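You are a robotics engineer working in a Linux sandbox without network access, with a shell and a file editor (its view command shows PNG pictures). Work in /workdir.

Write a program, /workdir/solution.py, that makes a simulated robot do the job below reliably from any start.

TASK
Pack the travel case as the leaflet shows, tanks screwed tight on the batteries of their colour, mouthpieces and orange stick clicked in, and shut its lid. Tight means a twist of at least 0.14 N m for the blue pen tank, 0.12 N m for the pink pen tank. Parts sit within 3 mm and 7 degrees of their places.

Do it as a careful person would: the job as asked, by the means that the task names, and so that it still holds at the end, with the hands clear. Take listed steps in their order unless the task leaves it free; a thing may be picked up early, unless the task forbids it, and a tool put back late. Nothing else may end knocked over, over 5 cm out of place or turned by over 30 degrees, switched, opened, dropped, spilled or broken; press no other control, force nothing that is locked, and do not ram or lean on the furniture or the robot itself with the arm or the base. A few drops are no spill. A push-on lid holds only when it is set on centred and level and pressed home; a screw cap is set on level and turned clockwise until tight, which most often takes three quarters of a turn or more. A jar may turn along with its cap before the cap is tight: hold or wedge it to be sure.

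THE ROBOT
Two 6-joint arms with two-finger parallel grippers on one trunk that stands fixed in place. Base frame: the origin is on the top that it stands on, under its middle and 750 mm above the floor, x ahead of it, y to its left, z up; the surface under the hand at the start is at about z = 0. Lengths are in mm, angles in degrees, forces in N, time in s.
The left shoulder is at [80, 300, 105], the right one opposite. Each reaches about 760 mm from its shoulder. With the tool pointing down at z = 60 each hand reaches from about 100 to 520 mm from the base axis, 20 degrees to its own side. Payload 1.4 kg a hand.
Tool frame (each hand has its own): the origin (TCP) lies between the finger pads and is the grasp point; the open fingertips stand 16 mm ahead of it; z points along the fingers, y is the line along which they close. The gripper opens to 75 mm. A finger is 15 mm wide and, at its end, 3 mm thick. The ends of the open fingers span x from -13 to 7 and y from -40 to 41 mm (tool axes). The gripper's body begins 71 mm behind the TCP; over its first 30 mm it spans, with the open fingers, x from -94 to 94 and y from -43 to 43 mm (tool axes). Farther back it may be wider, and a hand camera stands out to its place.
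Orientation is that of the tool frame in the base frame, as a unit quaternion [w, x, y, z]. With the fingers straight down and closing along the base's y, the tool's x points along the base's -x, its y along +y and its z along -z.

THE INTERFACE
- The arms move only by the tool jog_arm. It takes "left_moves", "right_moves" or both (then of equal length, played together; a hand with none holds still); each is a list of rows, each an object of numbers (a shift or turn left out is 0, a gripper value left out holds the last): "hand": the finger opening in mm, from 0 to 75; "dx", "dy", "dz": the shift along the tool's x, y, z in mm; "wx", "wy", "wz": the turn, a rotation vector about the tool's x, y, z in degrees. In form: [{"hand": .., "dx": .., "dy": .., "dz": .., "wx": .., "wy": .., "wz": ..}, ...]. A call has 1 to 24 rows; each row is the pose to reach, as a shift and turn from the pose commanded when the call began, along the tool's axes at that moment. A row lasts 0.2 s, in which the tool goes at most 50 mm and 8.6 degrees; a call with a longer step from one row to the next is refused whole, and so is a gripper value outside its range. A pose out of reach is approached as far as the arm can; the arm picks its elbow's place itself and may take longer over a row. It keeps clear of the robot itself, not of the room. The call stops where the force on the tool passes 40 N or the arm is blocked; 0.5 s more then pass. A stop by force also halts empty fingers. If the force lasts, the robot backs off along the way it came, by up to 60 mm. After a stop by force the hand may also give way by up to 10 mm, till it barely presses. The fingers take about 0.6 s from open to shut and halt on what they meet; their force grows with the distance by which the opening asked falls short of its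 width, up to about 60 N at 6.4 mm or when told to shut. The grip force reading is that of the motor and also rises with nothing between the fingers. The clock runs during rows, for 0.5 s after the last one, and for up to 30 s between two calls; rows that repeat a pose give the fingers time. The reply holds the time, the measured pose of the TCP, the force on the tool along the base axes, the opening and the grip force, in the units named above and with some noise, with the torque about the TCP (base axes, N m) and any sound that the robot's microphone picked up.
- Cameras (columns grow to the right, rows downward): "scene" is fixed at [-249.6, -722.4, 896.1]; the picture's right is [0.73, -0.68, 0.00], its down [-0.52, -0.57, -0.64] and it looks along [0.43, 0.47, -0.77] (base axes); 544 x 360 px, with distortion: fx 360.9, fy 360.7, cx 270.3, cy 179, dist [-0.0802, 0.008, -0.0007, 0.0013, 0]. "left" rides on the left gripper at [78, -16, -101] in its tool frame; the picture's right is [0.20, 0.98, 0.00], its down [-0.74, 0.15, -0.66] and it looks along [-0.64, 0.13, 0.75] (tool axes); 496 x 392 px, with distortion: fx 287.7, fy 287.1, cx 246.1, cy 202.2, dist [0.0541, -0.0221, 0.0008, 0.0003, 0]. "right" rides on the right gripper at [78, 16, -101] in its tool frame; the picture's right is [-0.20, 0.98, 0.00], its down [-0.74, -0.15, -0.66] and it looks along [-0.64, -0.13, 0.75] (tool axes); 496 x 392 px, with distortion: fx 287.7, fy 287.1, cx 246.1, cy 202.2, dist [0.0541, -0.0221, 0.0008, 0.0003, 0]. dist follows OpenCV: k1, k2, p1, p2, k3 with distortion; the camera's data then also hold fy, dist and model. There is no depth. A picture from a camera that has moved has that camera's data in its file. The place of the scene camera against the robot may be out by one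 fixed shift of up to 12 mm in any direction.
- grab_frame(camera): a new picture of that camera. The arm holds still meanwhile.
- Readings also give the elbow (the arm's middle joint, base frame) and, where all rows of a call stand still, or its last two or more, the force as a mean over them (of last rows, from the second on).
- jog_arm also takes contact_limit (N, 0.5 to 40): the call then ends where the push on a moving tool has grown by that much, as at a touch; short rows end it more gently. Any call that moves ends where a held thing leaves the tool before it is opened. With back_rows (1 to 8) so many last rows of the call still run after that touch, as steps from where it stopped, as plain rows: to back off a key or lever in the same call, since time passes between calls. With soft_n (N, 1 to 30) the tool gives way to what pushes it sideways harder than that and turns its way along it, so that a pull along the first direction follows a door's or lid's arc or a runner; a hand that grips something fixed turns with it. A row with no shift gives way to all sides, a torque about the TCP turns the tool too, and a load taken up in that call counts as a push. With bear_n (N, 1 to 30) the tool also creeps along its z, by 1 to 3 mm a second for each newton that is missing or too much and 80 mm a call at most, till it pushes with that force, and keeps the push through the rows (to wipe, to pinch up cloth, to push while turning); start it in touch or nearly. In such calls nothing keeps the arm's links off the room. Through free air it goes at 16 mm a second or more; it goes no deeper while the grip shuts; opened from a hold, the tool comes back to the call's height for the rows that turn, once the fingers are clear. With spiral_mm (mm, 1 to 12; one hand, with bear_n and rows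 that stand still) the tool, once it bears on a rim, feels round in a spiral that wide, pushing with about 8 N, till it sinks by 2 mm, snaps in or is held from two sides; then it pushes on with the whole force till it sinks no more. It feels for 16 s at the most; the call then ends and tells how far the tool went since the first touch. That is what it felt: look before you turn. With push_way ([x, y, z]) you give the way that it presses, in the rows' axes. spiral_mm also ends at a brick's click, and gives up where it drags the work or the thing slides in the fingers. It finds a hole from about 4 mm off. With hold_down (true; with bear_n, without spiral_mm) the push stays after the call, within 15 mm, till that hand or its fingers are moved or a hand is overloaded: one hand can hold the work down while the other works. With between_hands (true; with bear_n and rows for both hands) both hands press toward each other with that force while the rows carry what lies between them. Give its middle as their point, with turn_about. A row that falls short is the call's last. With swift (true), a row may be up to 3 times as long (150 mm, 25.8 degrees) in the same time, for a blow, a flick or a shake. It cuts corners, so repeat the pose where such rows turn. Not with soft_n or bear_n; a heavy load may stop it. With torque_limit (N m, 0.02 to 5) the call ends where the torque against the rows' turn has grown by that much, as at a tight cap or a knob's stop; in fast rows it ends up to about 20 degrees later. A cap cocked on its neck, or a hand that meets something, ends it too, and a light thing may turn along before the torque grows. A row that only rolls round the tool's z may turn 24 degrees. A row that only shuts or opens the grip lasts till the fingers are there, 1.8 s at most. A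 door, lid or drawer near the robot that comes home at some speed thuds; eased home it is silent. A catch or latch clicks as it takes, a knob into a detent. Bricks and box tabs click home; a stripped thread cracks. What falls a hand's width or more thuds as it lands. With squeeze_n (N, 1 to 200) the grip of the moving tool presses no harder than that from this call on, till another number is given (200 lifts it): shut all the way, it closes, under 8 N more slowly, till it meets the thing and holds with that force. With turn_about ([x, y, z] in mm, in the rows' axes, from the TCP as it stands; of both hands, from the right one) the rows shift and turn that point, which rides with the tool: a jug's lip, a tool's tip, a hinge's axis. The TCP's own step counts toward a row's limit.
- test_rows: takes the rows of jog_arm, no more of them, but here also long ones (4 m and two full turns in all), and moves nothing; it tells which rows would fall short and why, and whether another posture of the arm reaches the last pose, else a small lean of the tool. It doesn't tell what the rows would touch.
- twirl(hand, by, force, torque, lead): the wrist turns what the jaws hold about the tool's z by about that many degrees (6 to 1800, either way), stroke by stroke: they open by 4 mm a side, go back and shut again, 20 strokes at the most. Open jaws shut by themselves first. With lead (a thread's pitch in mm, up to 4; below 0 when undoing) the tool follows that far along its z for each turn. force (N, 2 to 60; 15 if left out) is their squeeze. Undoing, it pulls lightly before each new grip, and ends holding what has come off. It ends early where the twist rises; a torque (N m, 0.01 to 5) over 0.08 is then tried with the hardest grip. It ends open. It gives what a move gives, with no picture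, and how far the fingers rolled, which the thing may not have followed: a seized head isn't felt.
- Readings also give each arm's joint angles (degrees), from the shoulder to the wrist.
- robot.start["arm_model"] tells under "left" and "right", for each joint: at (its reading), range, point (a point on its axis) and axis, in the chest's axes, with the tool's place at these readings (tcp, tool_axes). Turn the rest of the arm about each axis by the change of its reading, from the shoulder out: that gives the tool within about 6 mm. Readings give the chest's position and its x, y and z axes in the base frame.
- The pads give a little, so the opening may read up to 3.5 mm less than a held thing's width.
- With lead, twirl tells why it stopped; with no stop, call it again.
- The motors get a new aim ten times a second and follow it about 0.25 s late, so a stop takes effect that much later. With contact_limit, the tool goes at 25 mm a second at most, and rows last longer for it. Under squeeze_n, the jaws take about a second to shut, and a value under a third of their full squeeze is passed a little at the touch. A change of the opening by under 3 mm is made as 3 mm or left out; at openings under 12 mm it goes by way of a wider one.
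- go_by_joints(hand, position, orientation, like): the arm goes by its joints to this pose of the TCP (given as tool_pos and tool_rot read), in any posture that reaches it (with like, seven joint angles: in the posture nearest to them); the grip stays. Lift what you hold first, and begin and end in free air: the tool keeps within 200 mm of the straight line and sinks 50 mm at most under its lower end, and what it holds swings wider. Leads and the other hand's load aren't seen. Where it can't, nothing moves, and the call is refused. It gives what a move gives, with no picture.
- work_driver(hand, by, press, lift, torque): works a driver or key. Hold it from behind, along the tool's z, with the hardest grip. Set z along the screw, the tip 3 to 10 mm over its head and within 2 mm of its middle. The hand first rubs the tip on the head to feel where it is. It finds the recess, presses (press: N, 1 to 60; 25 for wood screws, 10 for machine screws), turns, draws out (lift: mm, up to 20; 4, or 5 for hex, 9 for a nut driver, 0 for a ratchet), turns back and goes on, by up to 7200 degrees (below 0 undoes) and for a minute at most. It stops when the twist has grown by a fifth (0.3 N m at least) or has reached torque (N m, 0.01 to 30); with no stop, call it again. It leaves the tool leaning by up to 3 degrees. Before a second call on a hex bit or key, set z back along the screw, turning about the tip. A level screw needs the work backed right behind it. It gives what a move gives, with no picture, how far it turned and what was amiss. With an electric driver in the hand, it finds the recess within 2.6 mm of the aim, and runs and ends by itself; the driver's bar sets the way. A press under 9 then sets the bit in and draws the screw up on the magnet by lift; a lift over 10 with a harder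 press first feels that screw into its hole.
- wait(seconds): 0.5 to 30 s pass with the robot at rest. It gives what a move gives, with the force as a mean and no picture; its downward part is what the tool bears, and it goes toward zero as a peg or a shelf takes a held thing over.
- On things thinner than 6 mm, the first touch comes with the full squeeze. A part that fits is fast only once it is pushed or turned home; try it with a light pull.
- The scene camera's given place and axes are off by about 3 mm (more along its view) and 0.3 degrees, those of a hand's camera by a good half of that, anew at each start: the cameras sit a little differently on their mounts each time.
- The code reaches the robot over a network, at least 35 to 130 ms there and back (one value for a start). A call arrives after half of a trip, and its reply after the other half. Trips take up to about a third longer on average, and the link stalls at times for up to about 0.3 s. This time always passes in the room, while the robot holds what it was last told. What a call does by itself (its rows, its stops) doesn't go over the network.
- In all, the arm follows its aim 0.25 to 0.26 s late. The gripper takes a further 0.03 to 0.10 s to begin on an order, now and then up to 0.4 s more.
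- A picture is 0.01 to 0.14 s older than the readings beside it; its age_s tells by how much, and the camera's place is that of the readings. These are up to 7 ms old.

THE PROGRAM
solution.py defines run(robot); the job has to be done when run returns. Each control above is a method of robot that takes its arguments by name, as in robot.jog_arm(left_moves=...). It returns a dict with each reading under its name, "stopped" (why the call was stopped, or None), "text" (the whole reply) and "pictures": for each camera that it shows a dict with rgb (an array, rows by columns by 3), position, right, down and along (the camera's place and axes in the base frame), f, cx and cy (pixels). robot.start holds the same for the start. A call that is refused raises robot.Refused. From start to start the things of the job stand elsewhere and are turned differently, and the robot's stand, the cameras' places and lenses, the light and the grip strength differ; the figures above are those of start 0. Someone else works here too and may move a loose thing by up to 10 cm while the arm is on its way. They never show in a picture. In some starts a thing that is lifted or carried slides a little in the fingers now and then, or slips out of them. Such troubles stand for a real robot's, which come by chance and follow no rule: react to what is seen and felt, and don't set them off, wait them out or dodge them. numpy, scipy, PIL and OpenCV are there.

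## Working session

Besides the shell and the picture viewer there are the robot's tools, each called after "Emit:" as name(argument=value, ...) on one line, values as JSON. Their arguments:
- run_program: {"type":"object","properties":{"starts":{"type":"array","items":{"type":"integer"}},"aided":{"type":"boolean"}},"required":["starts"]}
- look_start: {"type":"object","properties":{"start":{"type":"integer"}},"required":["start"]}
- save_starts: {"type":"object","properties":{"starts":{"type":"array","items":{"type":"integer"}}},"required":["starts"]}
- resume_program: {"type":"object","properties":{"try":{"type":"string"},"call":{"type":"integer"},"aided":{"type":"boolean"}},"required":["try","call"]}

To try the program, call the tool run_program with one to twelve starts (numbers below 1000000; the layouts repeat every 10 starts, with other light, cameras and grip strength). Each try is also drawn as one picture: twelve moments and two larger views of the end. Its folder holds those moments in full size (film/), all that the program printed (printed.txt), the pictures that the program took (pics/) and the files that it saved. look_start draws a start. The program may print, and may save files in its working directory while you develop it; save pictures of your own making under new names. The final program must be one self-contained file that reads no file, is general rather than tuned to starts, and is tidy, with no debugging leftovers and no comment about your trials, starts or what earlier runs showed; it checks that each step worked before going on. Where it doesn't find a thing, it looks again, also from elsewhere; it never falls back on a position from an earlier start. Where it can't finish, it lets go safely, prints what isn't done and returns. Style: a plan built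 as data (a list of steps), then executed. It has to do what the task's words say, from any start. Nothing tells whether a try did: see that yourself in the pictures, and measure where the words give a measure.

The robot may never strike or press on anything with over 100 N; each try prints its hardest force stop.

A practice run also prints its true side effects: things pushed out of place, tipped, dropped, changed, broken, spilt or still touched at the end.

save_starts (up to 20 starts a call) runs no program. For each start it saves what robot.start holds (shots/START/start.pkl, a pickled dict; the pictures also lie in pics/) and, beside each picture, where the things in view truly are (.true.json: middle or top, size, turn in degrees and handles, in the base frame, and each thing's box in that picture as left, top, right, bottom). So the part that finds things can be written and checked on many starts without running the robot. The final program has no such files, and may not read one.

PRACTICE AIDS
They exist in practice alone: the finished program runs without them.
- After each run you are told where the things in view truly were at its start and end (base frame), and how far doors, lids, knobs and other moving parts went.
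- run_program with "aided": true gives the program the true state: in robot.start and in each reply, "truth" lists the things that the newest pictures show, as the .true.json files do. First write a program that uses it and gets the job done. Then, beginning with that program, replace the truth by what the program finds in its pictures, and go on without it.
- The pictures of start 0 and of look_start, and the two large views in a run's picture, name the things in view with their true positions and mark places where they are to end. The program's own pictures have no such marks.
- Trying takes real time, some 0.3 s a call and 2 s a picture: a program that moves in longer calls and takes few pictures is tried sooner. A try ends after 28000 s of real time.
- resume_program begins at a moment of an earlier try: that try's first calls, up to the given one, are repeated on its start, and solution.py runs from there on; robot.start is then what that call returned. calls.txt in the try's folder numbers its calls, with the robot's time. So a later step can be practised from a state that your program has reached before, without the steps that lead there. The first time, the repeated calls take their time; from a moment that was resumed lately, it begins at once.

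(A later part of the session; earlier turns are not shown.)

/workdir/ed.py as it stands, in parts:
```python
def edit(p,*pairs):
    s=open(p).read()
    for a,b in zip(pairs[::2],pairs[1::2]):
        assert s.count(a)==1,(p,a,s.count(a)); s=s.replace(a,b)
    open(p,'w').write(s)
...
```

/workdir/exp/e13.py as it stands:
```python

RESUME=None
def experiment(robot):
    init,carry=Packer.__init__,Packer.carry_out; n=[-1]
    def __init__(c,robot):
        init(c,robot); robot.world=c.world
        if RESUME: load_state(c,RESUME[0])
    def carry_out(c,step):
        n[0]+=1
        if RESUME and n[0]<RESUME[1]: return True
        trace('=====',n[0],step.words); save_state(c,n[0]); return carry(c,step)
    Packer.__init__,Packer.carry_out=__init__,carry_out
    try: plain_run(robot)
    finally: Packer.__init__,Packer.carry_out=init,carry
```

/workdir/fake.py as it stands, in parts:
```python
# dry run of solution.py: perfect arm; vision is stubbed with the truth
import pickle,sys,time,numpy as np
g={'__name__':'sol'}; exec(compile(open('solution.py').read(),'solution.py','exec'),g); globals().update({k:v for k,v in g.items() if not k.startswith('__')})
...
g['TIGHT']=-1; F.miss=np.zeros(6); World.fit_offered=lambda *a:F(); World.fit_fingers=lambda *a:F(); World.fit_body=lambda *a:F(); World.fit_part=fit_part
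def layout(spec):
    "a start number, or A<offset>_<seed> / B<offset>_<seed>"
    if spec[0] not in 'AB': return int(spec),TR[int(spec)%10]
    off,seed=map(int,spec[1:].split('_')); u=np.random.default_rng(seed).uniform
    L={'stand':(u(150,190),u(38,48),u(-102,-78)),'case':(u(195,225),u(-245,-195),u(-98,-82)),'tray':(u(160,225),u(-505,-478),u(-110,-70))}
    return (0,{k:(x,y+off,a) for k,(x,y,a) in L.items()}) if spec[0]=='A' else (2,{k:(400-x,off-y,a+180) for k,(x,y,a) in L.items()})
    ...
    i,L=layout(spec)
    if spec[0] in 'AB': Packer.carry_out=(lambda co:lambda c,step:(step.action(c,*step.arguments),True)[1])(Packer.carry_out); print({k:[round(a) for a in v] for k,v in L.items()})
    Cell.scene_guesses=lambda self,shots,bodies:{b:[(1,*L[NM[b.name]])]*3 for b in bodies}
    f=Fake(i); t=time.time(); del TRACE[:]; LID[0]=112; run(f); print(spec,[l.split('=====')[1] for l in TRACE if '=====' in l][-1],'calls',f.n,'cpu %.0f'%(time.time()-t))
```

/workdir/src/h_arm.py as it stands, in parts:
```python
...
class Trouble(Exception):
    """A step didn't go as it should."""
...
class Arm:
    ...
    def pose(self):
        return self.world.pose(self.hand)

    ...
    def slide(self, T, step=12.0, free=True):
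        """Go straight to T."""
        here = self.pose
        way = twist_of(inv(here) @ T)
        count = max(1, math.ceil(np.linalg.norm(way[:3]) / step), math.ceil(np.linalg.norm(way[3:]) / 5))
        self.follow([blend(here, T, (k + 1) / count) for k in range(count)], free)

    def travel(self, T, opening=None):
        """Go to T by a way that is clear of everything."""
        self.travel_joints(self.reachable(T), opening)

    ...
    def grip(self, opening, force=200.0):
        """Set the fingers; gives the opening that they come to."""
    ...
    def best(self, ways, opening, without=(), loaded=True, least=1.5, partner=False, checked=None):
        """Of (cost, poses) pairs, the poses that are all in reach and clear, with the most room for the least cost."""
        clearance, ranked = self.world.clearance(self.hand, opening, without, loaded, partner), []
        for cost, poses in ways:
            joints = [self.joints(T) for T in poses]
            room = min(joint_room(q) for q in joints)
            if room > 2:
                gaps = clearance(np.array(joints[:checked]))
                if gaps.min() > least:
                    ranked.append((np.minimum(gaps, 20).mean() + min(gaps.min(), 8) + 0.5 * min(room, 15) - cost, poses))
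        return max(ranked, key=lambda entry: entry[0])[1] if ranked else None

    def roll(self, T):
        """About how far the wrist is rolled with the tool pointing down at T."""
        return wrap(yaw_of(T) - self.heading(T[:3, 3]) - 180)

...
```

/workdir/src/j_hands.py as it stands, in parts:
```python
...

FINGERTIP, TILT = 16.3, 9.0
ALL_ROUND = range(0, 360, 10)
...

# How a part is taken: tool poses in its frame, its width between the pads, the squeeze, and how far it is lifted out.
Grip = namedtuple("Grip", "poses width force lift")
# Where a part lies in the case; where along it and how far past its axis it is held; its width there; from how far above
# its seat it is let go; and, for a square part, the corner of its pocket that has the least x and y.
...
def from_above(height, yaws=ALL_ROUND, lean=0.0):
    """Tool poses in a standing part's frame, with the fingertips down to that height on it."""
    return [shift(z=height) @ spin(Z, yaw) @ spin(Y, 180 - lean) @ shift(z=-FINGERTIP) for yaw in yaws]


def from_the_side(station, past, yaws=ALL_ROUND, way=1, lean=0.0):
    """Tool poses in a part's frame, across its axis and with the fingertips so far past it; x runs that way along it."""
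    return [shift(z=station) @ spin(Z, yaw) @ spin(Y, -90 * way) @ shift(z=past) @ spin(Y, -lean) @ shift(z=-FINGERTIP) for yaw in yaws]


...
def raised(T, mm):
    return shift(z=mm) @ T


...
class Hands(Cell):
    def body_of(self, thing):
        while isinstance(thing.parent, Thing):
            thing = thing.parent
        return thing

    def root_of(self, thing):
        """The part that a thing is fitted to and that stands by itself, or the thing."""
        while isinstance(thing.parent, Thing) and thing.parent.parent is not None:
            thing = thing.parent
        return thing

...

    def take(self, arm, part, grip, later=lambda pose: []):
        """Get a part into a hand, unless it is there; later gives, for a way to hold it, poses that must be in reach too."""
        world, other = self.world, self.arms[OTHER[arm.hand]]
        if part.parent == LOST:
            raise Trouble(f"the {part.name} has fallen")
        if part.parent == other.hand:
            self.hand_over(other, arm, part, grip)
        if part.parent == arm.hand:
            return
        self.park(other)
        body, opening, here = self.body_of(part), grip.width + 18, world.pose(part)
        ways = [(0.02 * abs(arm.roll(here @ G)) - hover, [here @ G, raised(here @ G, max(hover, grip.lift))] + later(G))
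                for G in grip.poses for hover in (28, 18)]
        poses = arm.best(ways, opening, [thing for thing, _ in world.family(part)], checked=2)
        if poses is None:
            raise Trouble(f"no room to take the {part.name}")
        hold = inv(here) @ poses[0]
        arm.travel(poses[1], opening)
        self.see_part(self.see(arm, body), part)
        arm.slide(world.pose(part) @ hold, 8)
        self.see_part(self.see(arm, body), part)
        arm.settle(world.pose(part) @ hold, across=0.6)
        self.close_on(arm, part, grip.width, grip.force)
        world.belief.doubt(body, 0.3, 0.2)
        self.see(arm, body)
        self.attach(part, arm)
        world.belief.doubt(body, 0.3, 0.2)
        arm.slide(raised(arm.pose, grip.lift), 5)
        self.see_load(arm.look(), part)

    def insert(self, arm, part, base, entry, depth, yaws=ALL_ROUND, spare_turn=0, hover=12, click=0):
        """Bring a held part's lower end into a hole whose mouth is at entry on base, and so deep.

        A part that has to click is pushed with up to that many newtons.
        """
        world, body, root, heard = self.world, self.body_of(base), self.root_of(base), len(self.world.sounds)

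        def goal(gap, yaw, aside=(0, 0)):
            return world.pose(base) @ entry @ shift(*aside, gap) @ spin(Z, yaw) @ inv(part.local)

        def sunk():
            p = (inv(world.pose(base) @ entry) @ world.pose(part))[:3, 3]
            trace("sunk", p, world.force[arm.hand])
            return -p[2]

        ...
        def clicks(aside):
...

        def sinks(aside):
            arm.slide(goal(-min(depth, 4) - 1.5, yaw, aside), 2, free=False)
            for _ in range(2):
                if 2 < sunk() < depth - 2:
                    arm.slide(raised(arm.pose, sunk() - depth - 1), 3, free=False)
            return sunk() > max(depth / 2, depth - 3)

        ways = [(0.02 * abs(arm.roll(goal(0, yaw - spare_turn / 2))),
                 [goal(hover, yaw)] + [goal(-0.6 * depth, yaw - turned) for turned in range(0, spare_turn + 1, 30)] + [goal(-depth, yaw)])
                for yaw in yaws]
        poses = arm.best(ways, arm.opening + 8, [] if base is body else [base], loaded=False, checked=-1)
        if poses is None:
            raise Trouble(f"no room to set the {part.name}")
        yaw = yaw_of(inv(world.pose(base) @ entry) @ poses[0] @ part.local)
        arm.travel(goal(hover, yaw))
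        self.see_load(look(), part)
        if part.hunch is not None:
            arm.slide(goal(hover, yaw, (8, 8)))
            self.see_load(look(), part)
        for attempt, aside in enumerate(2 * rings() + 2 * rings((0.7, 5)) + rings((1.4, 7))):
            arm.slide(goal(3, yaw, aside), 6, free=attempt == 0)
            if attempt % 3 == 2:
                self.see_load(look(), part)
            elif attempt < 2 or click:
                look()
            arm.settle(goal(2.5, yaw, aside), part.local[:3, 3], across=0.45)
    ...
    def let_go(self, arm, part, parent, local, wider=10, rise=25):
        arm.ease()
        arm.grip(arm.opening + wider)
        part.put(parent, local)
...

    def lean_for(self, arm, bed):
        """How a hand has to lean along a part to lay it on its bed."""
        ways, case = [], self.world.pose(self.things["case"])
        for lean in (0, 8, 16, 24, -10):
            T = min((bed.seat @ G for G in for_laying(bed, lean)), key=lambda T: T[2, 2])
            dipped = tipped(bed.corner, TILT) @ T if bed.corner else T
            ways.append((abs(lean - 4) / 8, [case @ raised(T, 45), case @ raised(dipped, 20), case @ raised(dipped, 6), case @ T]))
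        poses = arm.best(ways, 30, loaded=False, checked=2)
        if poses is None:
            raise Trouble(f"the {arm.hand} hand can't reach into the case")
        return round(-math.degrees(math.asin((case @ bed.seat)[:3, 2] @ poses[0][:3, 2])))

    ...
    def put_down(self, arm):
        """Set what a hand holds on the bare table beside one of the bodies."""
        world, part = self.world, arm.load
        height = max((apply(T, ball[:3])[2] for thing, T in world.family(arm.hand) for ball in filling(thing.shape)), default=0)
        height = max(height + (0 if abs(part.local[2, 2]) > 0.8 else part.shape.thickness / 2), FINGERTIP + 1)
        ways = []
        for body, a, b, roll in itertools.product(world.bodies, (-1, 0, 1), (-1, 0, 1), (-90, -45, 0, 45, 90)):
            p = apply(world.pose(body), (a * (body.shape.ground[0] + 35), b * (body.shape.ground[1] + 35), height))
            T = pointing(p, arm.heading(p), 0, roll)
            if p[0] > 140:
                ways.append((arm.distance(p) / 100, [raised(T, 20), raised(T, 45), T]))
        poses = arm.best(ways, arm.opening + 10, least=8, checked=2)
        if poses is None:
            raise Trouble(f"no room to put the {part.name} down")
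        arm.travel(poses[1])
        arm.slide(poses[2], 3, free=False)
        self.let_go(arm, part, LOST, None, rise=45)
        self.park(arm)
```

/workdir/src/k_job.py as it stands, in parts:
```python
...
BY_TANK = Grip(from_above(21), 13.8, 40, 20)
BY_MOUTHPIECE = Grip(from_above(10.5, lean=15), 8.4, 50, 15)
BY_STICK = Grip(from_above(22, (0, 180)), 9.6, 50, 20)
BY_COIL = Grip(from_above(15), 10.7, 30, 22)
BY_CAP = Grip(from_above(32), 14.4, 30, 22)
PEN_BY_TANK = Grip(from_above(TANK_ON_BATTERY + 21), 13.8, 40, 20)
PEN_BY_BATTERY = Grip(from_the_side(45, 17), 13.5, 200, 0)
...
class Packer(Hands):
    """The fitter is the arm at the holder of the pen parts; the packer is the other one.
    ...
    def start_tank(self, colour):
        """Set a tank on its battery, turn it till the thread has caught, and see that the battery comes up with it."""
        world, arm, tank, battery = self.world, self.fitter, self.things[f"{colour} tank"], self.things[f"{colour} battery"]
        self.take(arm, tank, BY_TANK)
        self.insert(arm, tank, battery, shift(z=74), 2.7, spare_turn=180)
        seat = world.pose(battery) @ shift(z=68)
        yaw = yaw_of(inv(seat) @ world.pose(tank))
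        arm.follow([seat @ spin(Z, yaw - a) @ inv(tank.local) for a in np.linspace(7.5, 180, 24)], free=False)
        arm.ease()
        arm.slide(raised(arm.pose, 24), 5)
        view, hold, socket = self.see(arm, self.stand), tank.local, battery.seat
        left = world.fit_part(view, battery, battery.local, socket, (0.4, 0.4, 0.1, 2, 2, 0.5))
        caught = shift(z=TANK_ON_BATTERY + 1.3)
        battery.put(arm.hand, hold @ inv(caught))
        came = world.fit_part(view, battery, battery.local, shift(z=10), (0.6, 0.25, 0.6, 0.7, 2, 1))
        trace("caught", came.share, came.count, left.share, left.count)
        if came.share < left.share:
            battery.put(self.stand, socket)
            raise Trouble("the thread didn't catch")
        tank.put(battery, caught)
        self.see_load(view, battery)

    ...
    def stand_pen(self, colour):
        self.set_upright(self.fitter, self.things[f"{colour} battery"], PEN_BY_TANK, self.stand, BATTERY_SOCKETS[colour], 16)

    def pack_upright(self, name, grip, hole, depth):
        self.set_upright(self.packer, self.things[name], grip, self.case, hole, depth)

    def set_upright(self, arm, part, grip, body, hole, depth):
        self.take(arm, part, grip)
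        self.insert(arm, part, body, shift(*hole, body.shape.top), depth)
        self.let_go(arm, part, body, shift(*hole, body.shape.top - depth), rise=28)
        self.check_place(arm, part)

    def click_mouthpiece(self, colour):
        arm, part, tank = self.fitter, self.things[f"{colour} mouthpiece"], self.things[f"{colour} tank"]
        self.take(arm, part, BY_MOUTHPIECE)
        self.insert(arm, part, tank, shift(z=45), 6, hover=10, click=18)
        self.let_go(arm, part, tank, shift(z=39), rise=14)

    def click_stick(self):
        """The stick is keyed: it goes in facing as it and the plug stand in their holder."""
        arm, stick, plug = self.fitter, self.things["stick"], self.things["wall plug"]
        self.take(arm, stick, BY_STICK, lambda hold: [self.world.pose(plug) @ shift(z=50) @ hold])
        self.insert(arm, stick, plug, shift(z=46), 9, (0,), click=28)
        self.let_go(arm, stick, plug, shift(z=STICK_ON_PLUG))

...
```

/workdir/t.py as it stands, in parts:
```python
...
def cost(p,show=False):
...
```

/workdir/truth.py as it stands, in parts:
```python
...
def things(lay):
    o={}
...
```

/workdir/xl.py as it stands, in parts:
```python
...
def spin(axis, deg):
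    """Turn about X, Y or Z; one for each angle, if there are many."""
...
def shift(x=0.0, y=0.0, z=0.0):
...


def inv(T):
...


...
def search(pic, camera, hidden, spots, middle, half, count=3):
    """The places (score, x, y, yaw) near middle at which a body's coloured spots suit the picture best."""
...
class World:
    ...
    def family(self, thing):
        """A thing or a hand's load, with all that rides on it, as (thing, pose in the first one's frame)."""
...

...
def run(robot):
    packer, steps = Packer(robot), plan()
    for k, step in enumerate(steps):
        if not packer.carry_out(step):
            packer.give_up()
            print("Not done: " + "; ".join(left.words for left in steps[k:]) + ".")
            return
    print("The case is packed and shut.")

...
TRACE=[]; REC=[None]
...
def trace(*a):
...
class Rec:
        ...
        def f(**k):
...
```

```bash
cd /workdir && cp -r src src_v28 && python3 - <<'E'
from ed import edit, between
edit('src/h_arm.py','''        """Of (cost, poses) pairs, the poses that are all in reach and clear, with the most room for the least cost."""''',
'''        """Of (cost, poses) pairs, the poses that are all in reach and clear with the most room for the least cost, and their merit."""''',
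'''        return max(ranked, key=lambda entry: entry[0])[1] if ranked else None''','''        return max(ranked, key=lambda entry: entry[0], default=(-math.inf, None))[::-1]''')
edit('src/j_hands.py',
'''# How a part is taken: tool poses in its frame, its width between the pads, the squeeze, and how far it is lifted out.
Grip = namedtuple("Grip", "poses width force lift")
''','''# How a part is taken: tool poses in its frame, its width between the pads, the squeeze, how far it is lifted out,
# and what speaks against this grip where there are several.
Grip = namedtuple("Grip", "poses width force lift cost", defaults=[0])
''',
'''def from_the_side(''','''def leaning_grips(height, width, force, lift, leans, turns=(ALL_ROUND,)):
    """Grips from above, one for each lean of the hand (the first is liked best) and each set of yaws."""
    return [Grip(from_above(height, yaws, lean), width, force, lift, abs(lean - leans[0]) / 2) for lean in leans for yaws in turns]


def from_the_side(''',
'''    def take(self, arm, part, grip, later=lambda pose: []):
        """Get a part into a hand, unless it is there; later gives, for a way to hold it, poses that must be in reach too."""
''','''    def way_to_take(self, arm, part, grip, later=lambda hold: []):
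        """The pose for gripping and one above it; later gives, for a way to hold the part, poses that must be in reach too."""
        here = self.world.pose(part)
        ways = [(0.02 * abs(arm.roll(here @ G)) - hover, [here @ G, raised(here @ G, max(hover, grip.lift))] + later(G))
                for G in grip.poses for hover in (28, 18)]
        return arm.best(ways, grip.width + 18, [thing for thing, _ in self.world.family(part)], checked=2)

    def take(self, arm, part, grip, later=lambda hold: []):
        """Get a part into a hand, unless it is there."""
''',
'''        body, opening, here = self.body_of(part), grip.width + 18, world.pose(part)
        ways = [(0.02 * abs(arm.roll(here @ G)) - hover, [here @ G, raised(here @ G, max(hover, grip.lift))] + later(G))
                for G in grip.poses for hover in (28, 18)]
        poses = arm.best(ways, opening, [thing for thing, _ in world.family(part)], checked=2)
        if poses is None:
            raise Trouble(f"no room to take the {part.name}")
        hold = inv(here) @ poses[0]
        arm.travel(poses[1], opening)
''','''        poses, _ = self.way_to_take(arm, part, grip, later)
        if poses is None:
            raise Trouble(f"no room to take the {part.name}")
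        body, hold = self.body_of(part), inv(world.pose(part)) @ poses[0]
        arm.travel(poses[1], grip.width + 18)
''',
'''    def insert(self, arm, part, base, entry, depth, yaws=ALL_ROUND, spare_turn=0, hover=12, click=0):
        """Bring a held part's lower end into a hole whose mouth is at entry on base, and so deep.

        A part that has to click is pushed with up to that many newtons.
        """
        world, body, root, heard = self.world, self.body_of(base), self.root_of(base), len(self.world.sounds)
''','''    def way_into(self, arm, hold, width, hole):
        """Poses above a hole and on the way down into it, for a part that the tool has at hold."""
        def goal(gap, yaw):
            return mouth @ shift(z=gap) @ spin(Z, yaw) @ hold

        mouth = self.world.pose(hole.base) @ hole.entry
        ways = [(0.02 * abs(arm.roll(goal(0, yaw - hole.turn / 2))),
                 [goal(HOVER, yaw)] + [goal(-0.6 * hole.depth, yaw - a) for a in range(0, hole.turn + 1, 30)] + [goal(-hole.depth, yaw)])
                for yaw in hole.yaws]
        return arm.best(ways, width + 7, [hole.base] if hole.base.parent else [], loaded=False, checked=-1)

    def fetch(self, arm, part, grips, hole):
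        """Take a part by the grip that leaves the most room, both where it stands and at the hole, and set it in there."""
        def merit(grip):
            return self.way_to_take(arm, part, grip)[1] + self.way_into(arm, grip.poses[0], grip.width, hole)[1] - grip.cost

        self.take(arm, part, max(grips, key=merit) if isinstance(part.parent, Thing) else grips[0])
        self.insert(arm, part, hole)

    def insert(self, arm, part, hole):
        """Bring a held part's lower end into a hole, feeling round for it where it isn't met at once."""
        base, entry, depth, click = hole.base, hole.entry, hole.depth, hole.click
        world, body, root, heard = self.world, self.body_of(base), self.root_of(base), len(self.world.sounds)
''',
'''        ways = [(0.02 * abs(arm.roll(goal(0, yaw - spare_turn / 2))),
                 [goal(hover, yaw)] + [goal(-0.6 * depth, yaw - turned) for turned in range(0, spare_turn + 1, 30)] + [goal(-depth, yaw)])
                for yaw in yaws]
        poses = arm.best(ways, arm.opening + 8, [] if base is body else [base], loaded=False, checked=-1)
''','''        poses, _ = self.way_into(arm, inv(part.local), arm.opening + 1, hole)
''',
'''        arm.travel(goal(hover, yaw))
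''','''        arm.travel(goal(HOVER, yaw))
''',
'''arm.slide(goal(hover, yaw, (8, 8)))''','''arm.slide(goal(HOVER, yaw, (8, 8)))''',
'''FINGERTIP, TILT = 16.3, 9.0''','''FINGERTIP, HOVER, TILT = 16.3, 12.0, 9.0''',
'''# Where a part lies in the case;''','''# A hole: what it is in, where its mouth is on that, its depth, the yaws at which its part goes in, how many degrees the
# part is then turned, and with how many newtons at the most it is pushed till it clicks.
Hole = namedtuple("Hole", "base entry depth yaws turn click", defaults=[ALL_ROUND, 0, 0])
# Where a part lies in the case;''',
'''        poses = arm.best(ways, 30, loaded=False, checked=2)''','''        poses, _ = arm.best(ways, 30, loaded=False, checked=2)''',
'''        poses = arm.best(ways, arm.opening + 10, least=8, checked=2)''','''        poses, _ = arm.best(ways, arm.opening + 10, least=8, checked=2)''')
edit('src/k_job.py','''BY_MOUTHPIECE = Grip(from_above(10.5, lean=15), 8.4, 50, 15)
BY_STICK = Grip(from_above(22, (0, 180)), 9.6, 50, 20)
BY_COIL = Grip(from_above(15), 10.7, 30, 22)
BY_CAP = Grip(from_above(32), 14.4, 30, 22)
''','''BY_MOUTHPIECE = leaning_grips(10.5, 8.4, 50, 15, (15, 0, -12))
BY_STICK = leaning_grips(22, 9.6, 50, 20, (0, -12, 12), ((0,), (180,)))
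BY_COIL = leaning_grips(15, 10.7, 30, 22, (0, -12, 12, -22, 22))
BY_CAP = leaning_grips(32, 14.4, 30, 22, (0, -12, 12, -22, 22))
''',
'''        self.take(arm, tank, BY_TANK)
        self.insert(arm, tank, battery, shift(z=74), 2.7, spare_turn=180)
''','''        self.fetch(arm, tank, [BY_TANK], Hole(battery, shift(z=74), 2.7, turn=180))
''',
'''self.things[f"{colour} battery"], PEN_BY_TANK, self.stand''','''self.things[f"{colour} battery"], [PEN_BY_TANK], self.stand''',
'''    def pack_upright(self, name, grip, hole, depth):
        self.set_upright(self.packer, self.things[name], grip, self.case, hole, depth)

    def set_upright(self, arm, part, grip, body, hole, depth):
        self.take(arm, part, grip)
        self.insert(arm, part, body, shift(*hole, body.shape.top), depth)
        self.let_go(arm, part, body, shift(*hole, body.shape.top - depth), rise=28)
''','''    def pack_upright(self, name, grips, place, depth):
        self.set_upright(self.packer, self.things[name], grips, self.case, place, depth)

    def set_upright(self, arm, part, grips, body, place, depth):
        self.fetch(arm, part, grips, Hole(body, shift(*place, body.shape.top), depth))
        self.let_go(arm, part, body, shift(*place, body.shape.top - depth), rise=28)
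''',
'''        self.take(arm, part, BY_MOUTHPIECE)
        self.insert(arm, part, tank, shift(z=45), 6, hover=10, click=18)
''','''        self.fetch(arm, part, BY_MOUTHPIECE, Hole(tank, shift(z=45), 6, click=18))
''',
'''        self.take(arm, stick, BY_STICK, lambda hold: [self.world.pose(plug) @ shift(z=50) @ hold])
        self.insert(arm, stick, plug, shift(z=46), 9, (0,), click=28)
''','''        self.fetch(arm, stick, BY_STICK, Hole(plug, shift(z=46), 9, (0,), click=28))
''')
edit('src/j_hands.py','''        self.take(arm, part, max(grips, key=merit) if isinstance(part.parent, Thing) else grips[0])
''','''        grip = max(grips, key=merit) if isinstance(part.parent, Thing) else grips[0]
        trace("lean", part.name, math.degrees(math.asin(-grip.poses[0][2, 0])))
        self.take(arm, part, grip)
''')
s=open('fake.py').read()
s=s.replace("""Packer.carry_out=(lambda co:lambda c,step:(step.action(c,*step.arguments),True)[1])(Packer.carry_out); print({k:[round(a) for a in v] for k,v in L.items()})""","""Packer.carry_out=once; Packer.give_up=lambda c:None; print(*[[round(a) for a in v] for v in L.values()])""")
s=s.replace("def layout(spec):","""def once(c,step):
    try: step.action(c,*step.arguments); return True
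    except Trouble as e: print('FAIL',e); g['print']=lambda *a:None
def layout(spec):""")
s=s.replace("print(spec,[l.split('=====')[1] for l in TRACE if '=====' in l][-1],'calls',f.n,'cpu %.0f'%(time.time()-t))","print(spec,'cpu %.0f'%(time.time()-t),[' '.join(l.split()[2:])[:-3] for l in TRACE if ' lean ' in l and abs(float(l.split()[-1])-15*('mouth' in l))>1],[l.split(' lid ')[1] for l in TRACE if re.search(r'^\\d+ lid \\d',l)])").replace("import pickle,","import re,pickle,")
open('fake.py','w').write(s)
E
./mk.sh exp/e13.py; time ./dry.sh " again" 0 2 3 7 A0_{4,10,12} B-200_{13,14,16} B-300_{19..24} A100_25 A200_30 B-100_{32,33}| sed 's/The case is packed and shut./OK/' | cut -c1-330
```

```text
OK;0 cpu 28 [] ['22.51 left [-1 30 0 1] 15'];
OK;2 cpu 24 [] ['18.99 right [-1 46 0 1] 24'];
OK;3 cpu 33 [] ['22.51 left [-1 30 0 1] 14'];
OK;7 cpu 25 [] ['8.29 left [1 46 0 -1] 20'];
[188, 43, -79] [197, -215, -92] [212, -500, -75];OK;A0_4 cpu 31 ['red refill -12'] ['22.51 left [-1 30 0 1] 14'];
[188, 40, -82] [199, -219, -96] [205, -482, -93];OK;A0_10 cpu 34 ['red refill -12'] ['22.51 left [-1 30 0 1] 11'];
[160, 47, -97] [200, -228, -94] [204, -502, -74];OK;A0_12 cpu 31 ['red refill -12'] ['22.51 left [-1 30 0 1] 12'];
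[215, -247, 97] [197, 41, 97] [200, 305, 106];OK;B-200_13 cpu 23 ['brown refill -12', 'red refill -12'] ['19.39 right [-1 46 0 1] 23'];
[217, -242, 95] [179, 13, 91] [190, 286, 89];OK;B-200_14 cpu 24 ['brown refill -12', 'yellow refill -12'] ['19.61 right [-1 54 0 1] 25'];
[227, -242, 80] [195, 14, 82] [183, 282, 72];OK;B-200_16 cpu 22 ['brown refill -12', 'green refill -12', 'yellow refill -22'] ['9.79 right [-1 38 0 1] 21'];
[233, -347, 85] [203, -71, 93] [189, 190, 82];FAIL no room to take the lid;B-300_19 cpu 27 ['coil 2 12'] [];
[239, -343, 81] [189, -75, 83] [234, 178, 98];FAIL no room to take the lid;B-300_20 cpu 27 [] ['3.83 left [1 46 0 -1] 20'];
[219, -344, 95] [202, -87, 98] [212, 202, 108];FAIL no room to take the lid;B-300_21 cpu 26 ['coil 2 12', 'red refill -12'] [];
[235, -340, 80] [185, -78, 98] [185, 182, 72];FAIL no room to take the lid;B-300_22 cpu 26 ['coil 1 12', 'coil 2 12'] [];
[222, -344, 81] [202, -88, 96] [227, 199, 99];FAIL no room to take the lid;B-300_23 cpu 28 ['coil 2 12'] [];
[237, -342, 92] [190, -83, 91] [183, 203, 100];FAIL no room to take the lid;B-300_24 cpu 26 ['coil 2 12', 'red refill -22'] [];
[156, 138, -97] [206, -145, -95] [224, -384, -105];OK;A100_25 cpu 41 ['blue mouthpiece 0'] ['22.51 left [-1 30 0 1] 12'];
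[159, 242, -100] [213, -6, -84] [181, -302, -94];FAIL no room to take the blue mouthpiece;A200_30 cpu 12 [] [];
[244, -144, 87] [195, 111, 98] [177, 387, 103];OK;B-100_32 cpu 27 ['green refill -12', 'yellow refill -12'] ['10.42 right [-1 38 0 1] 19'];
[232, -144, 100] [197, 116, 88] [191, 390, 78];FAIL no room to take the lid;B-100_33 cpu 25 ['green refill -12'] [];
real	4m48.071s
user	8m53.087s
sys	0m11.073s
```

```bash
cd /workdir && ls && wc -l src/*.py
```

```text
an.py
bias.py
case_ba.py
case_ba2.py
case_f.pkl
case_l.pkl
case_v.pkl
col1.py
ctl1.py
ctl2.py
ctl3.py
dims.py
dims2.py
dry.sh
ed.py
err1.py
err2.py
ev.py
evscene.py
exp
explore_lib.py
fake.py
fing.py
fing2.py
fr1.py
fr2.py
fr3.py
hold1.py
hold2.py
hold_v.pkl
kin_fit.py
lag.py
ld.py
mk.sh
mkset.py
mont.py
moved.py
near.py
pics
prof.py
res.py
rs.sh
runs
scan.py
sets.py
shots
solution.py
src
src_v26
src_v28
st.pkl
start0
stats.py
t.py
tq.py
tr.sh
trace.txt
truth.pkl
truth.py
ts1.py
tune.py
tw.py
v
xl.py
   160 src/a_kin.py
   168 src/b_vis.py
   170 src/c_shapes.py
   148 src/d_things.py
    60 src/e_search.py
    83 src/f_belief.py
   278 src/g_world.py
   179 src/h_arm.py
   148 src/i_find.py
   423 src/j_hands.py
   229 src/k_job.py
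    33 src/l_run.py
    52 src/x_bot.py
  2131 total
```

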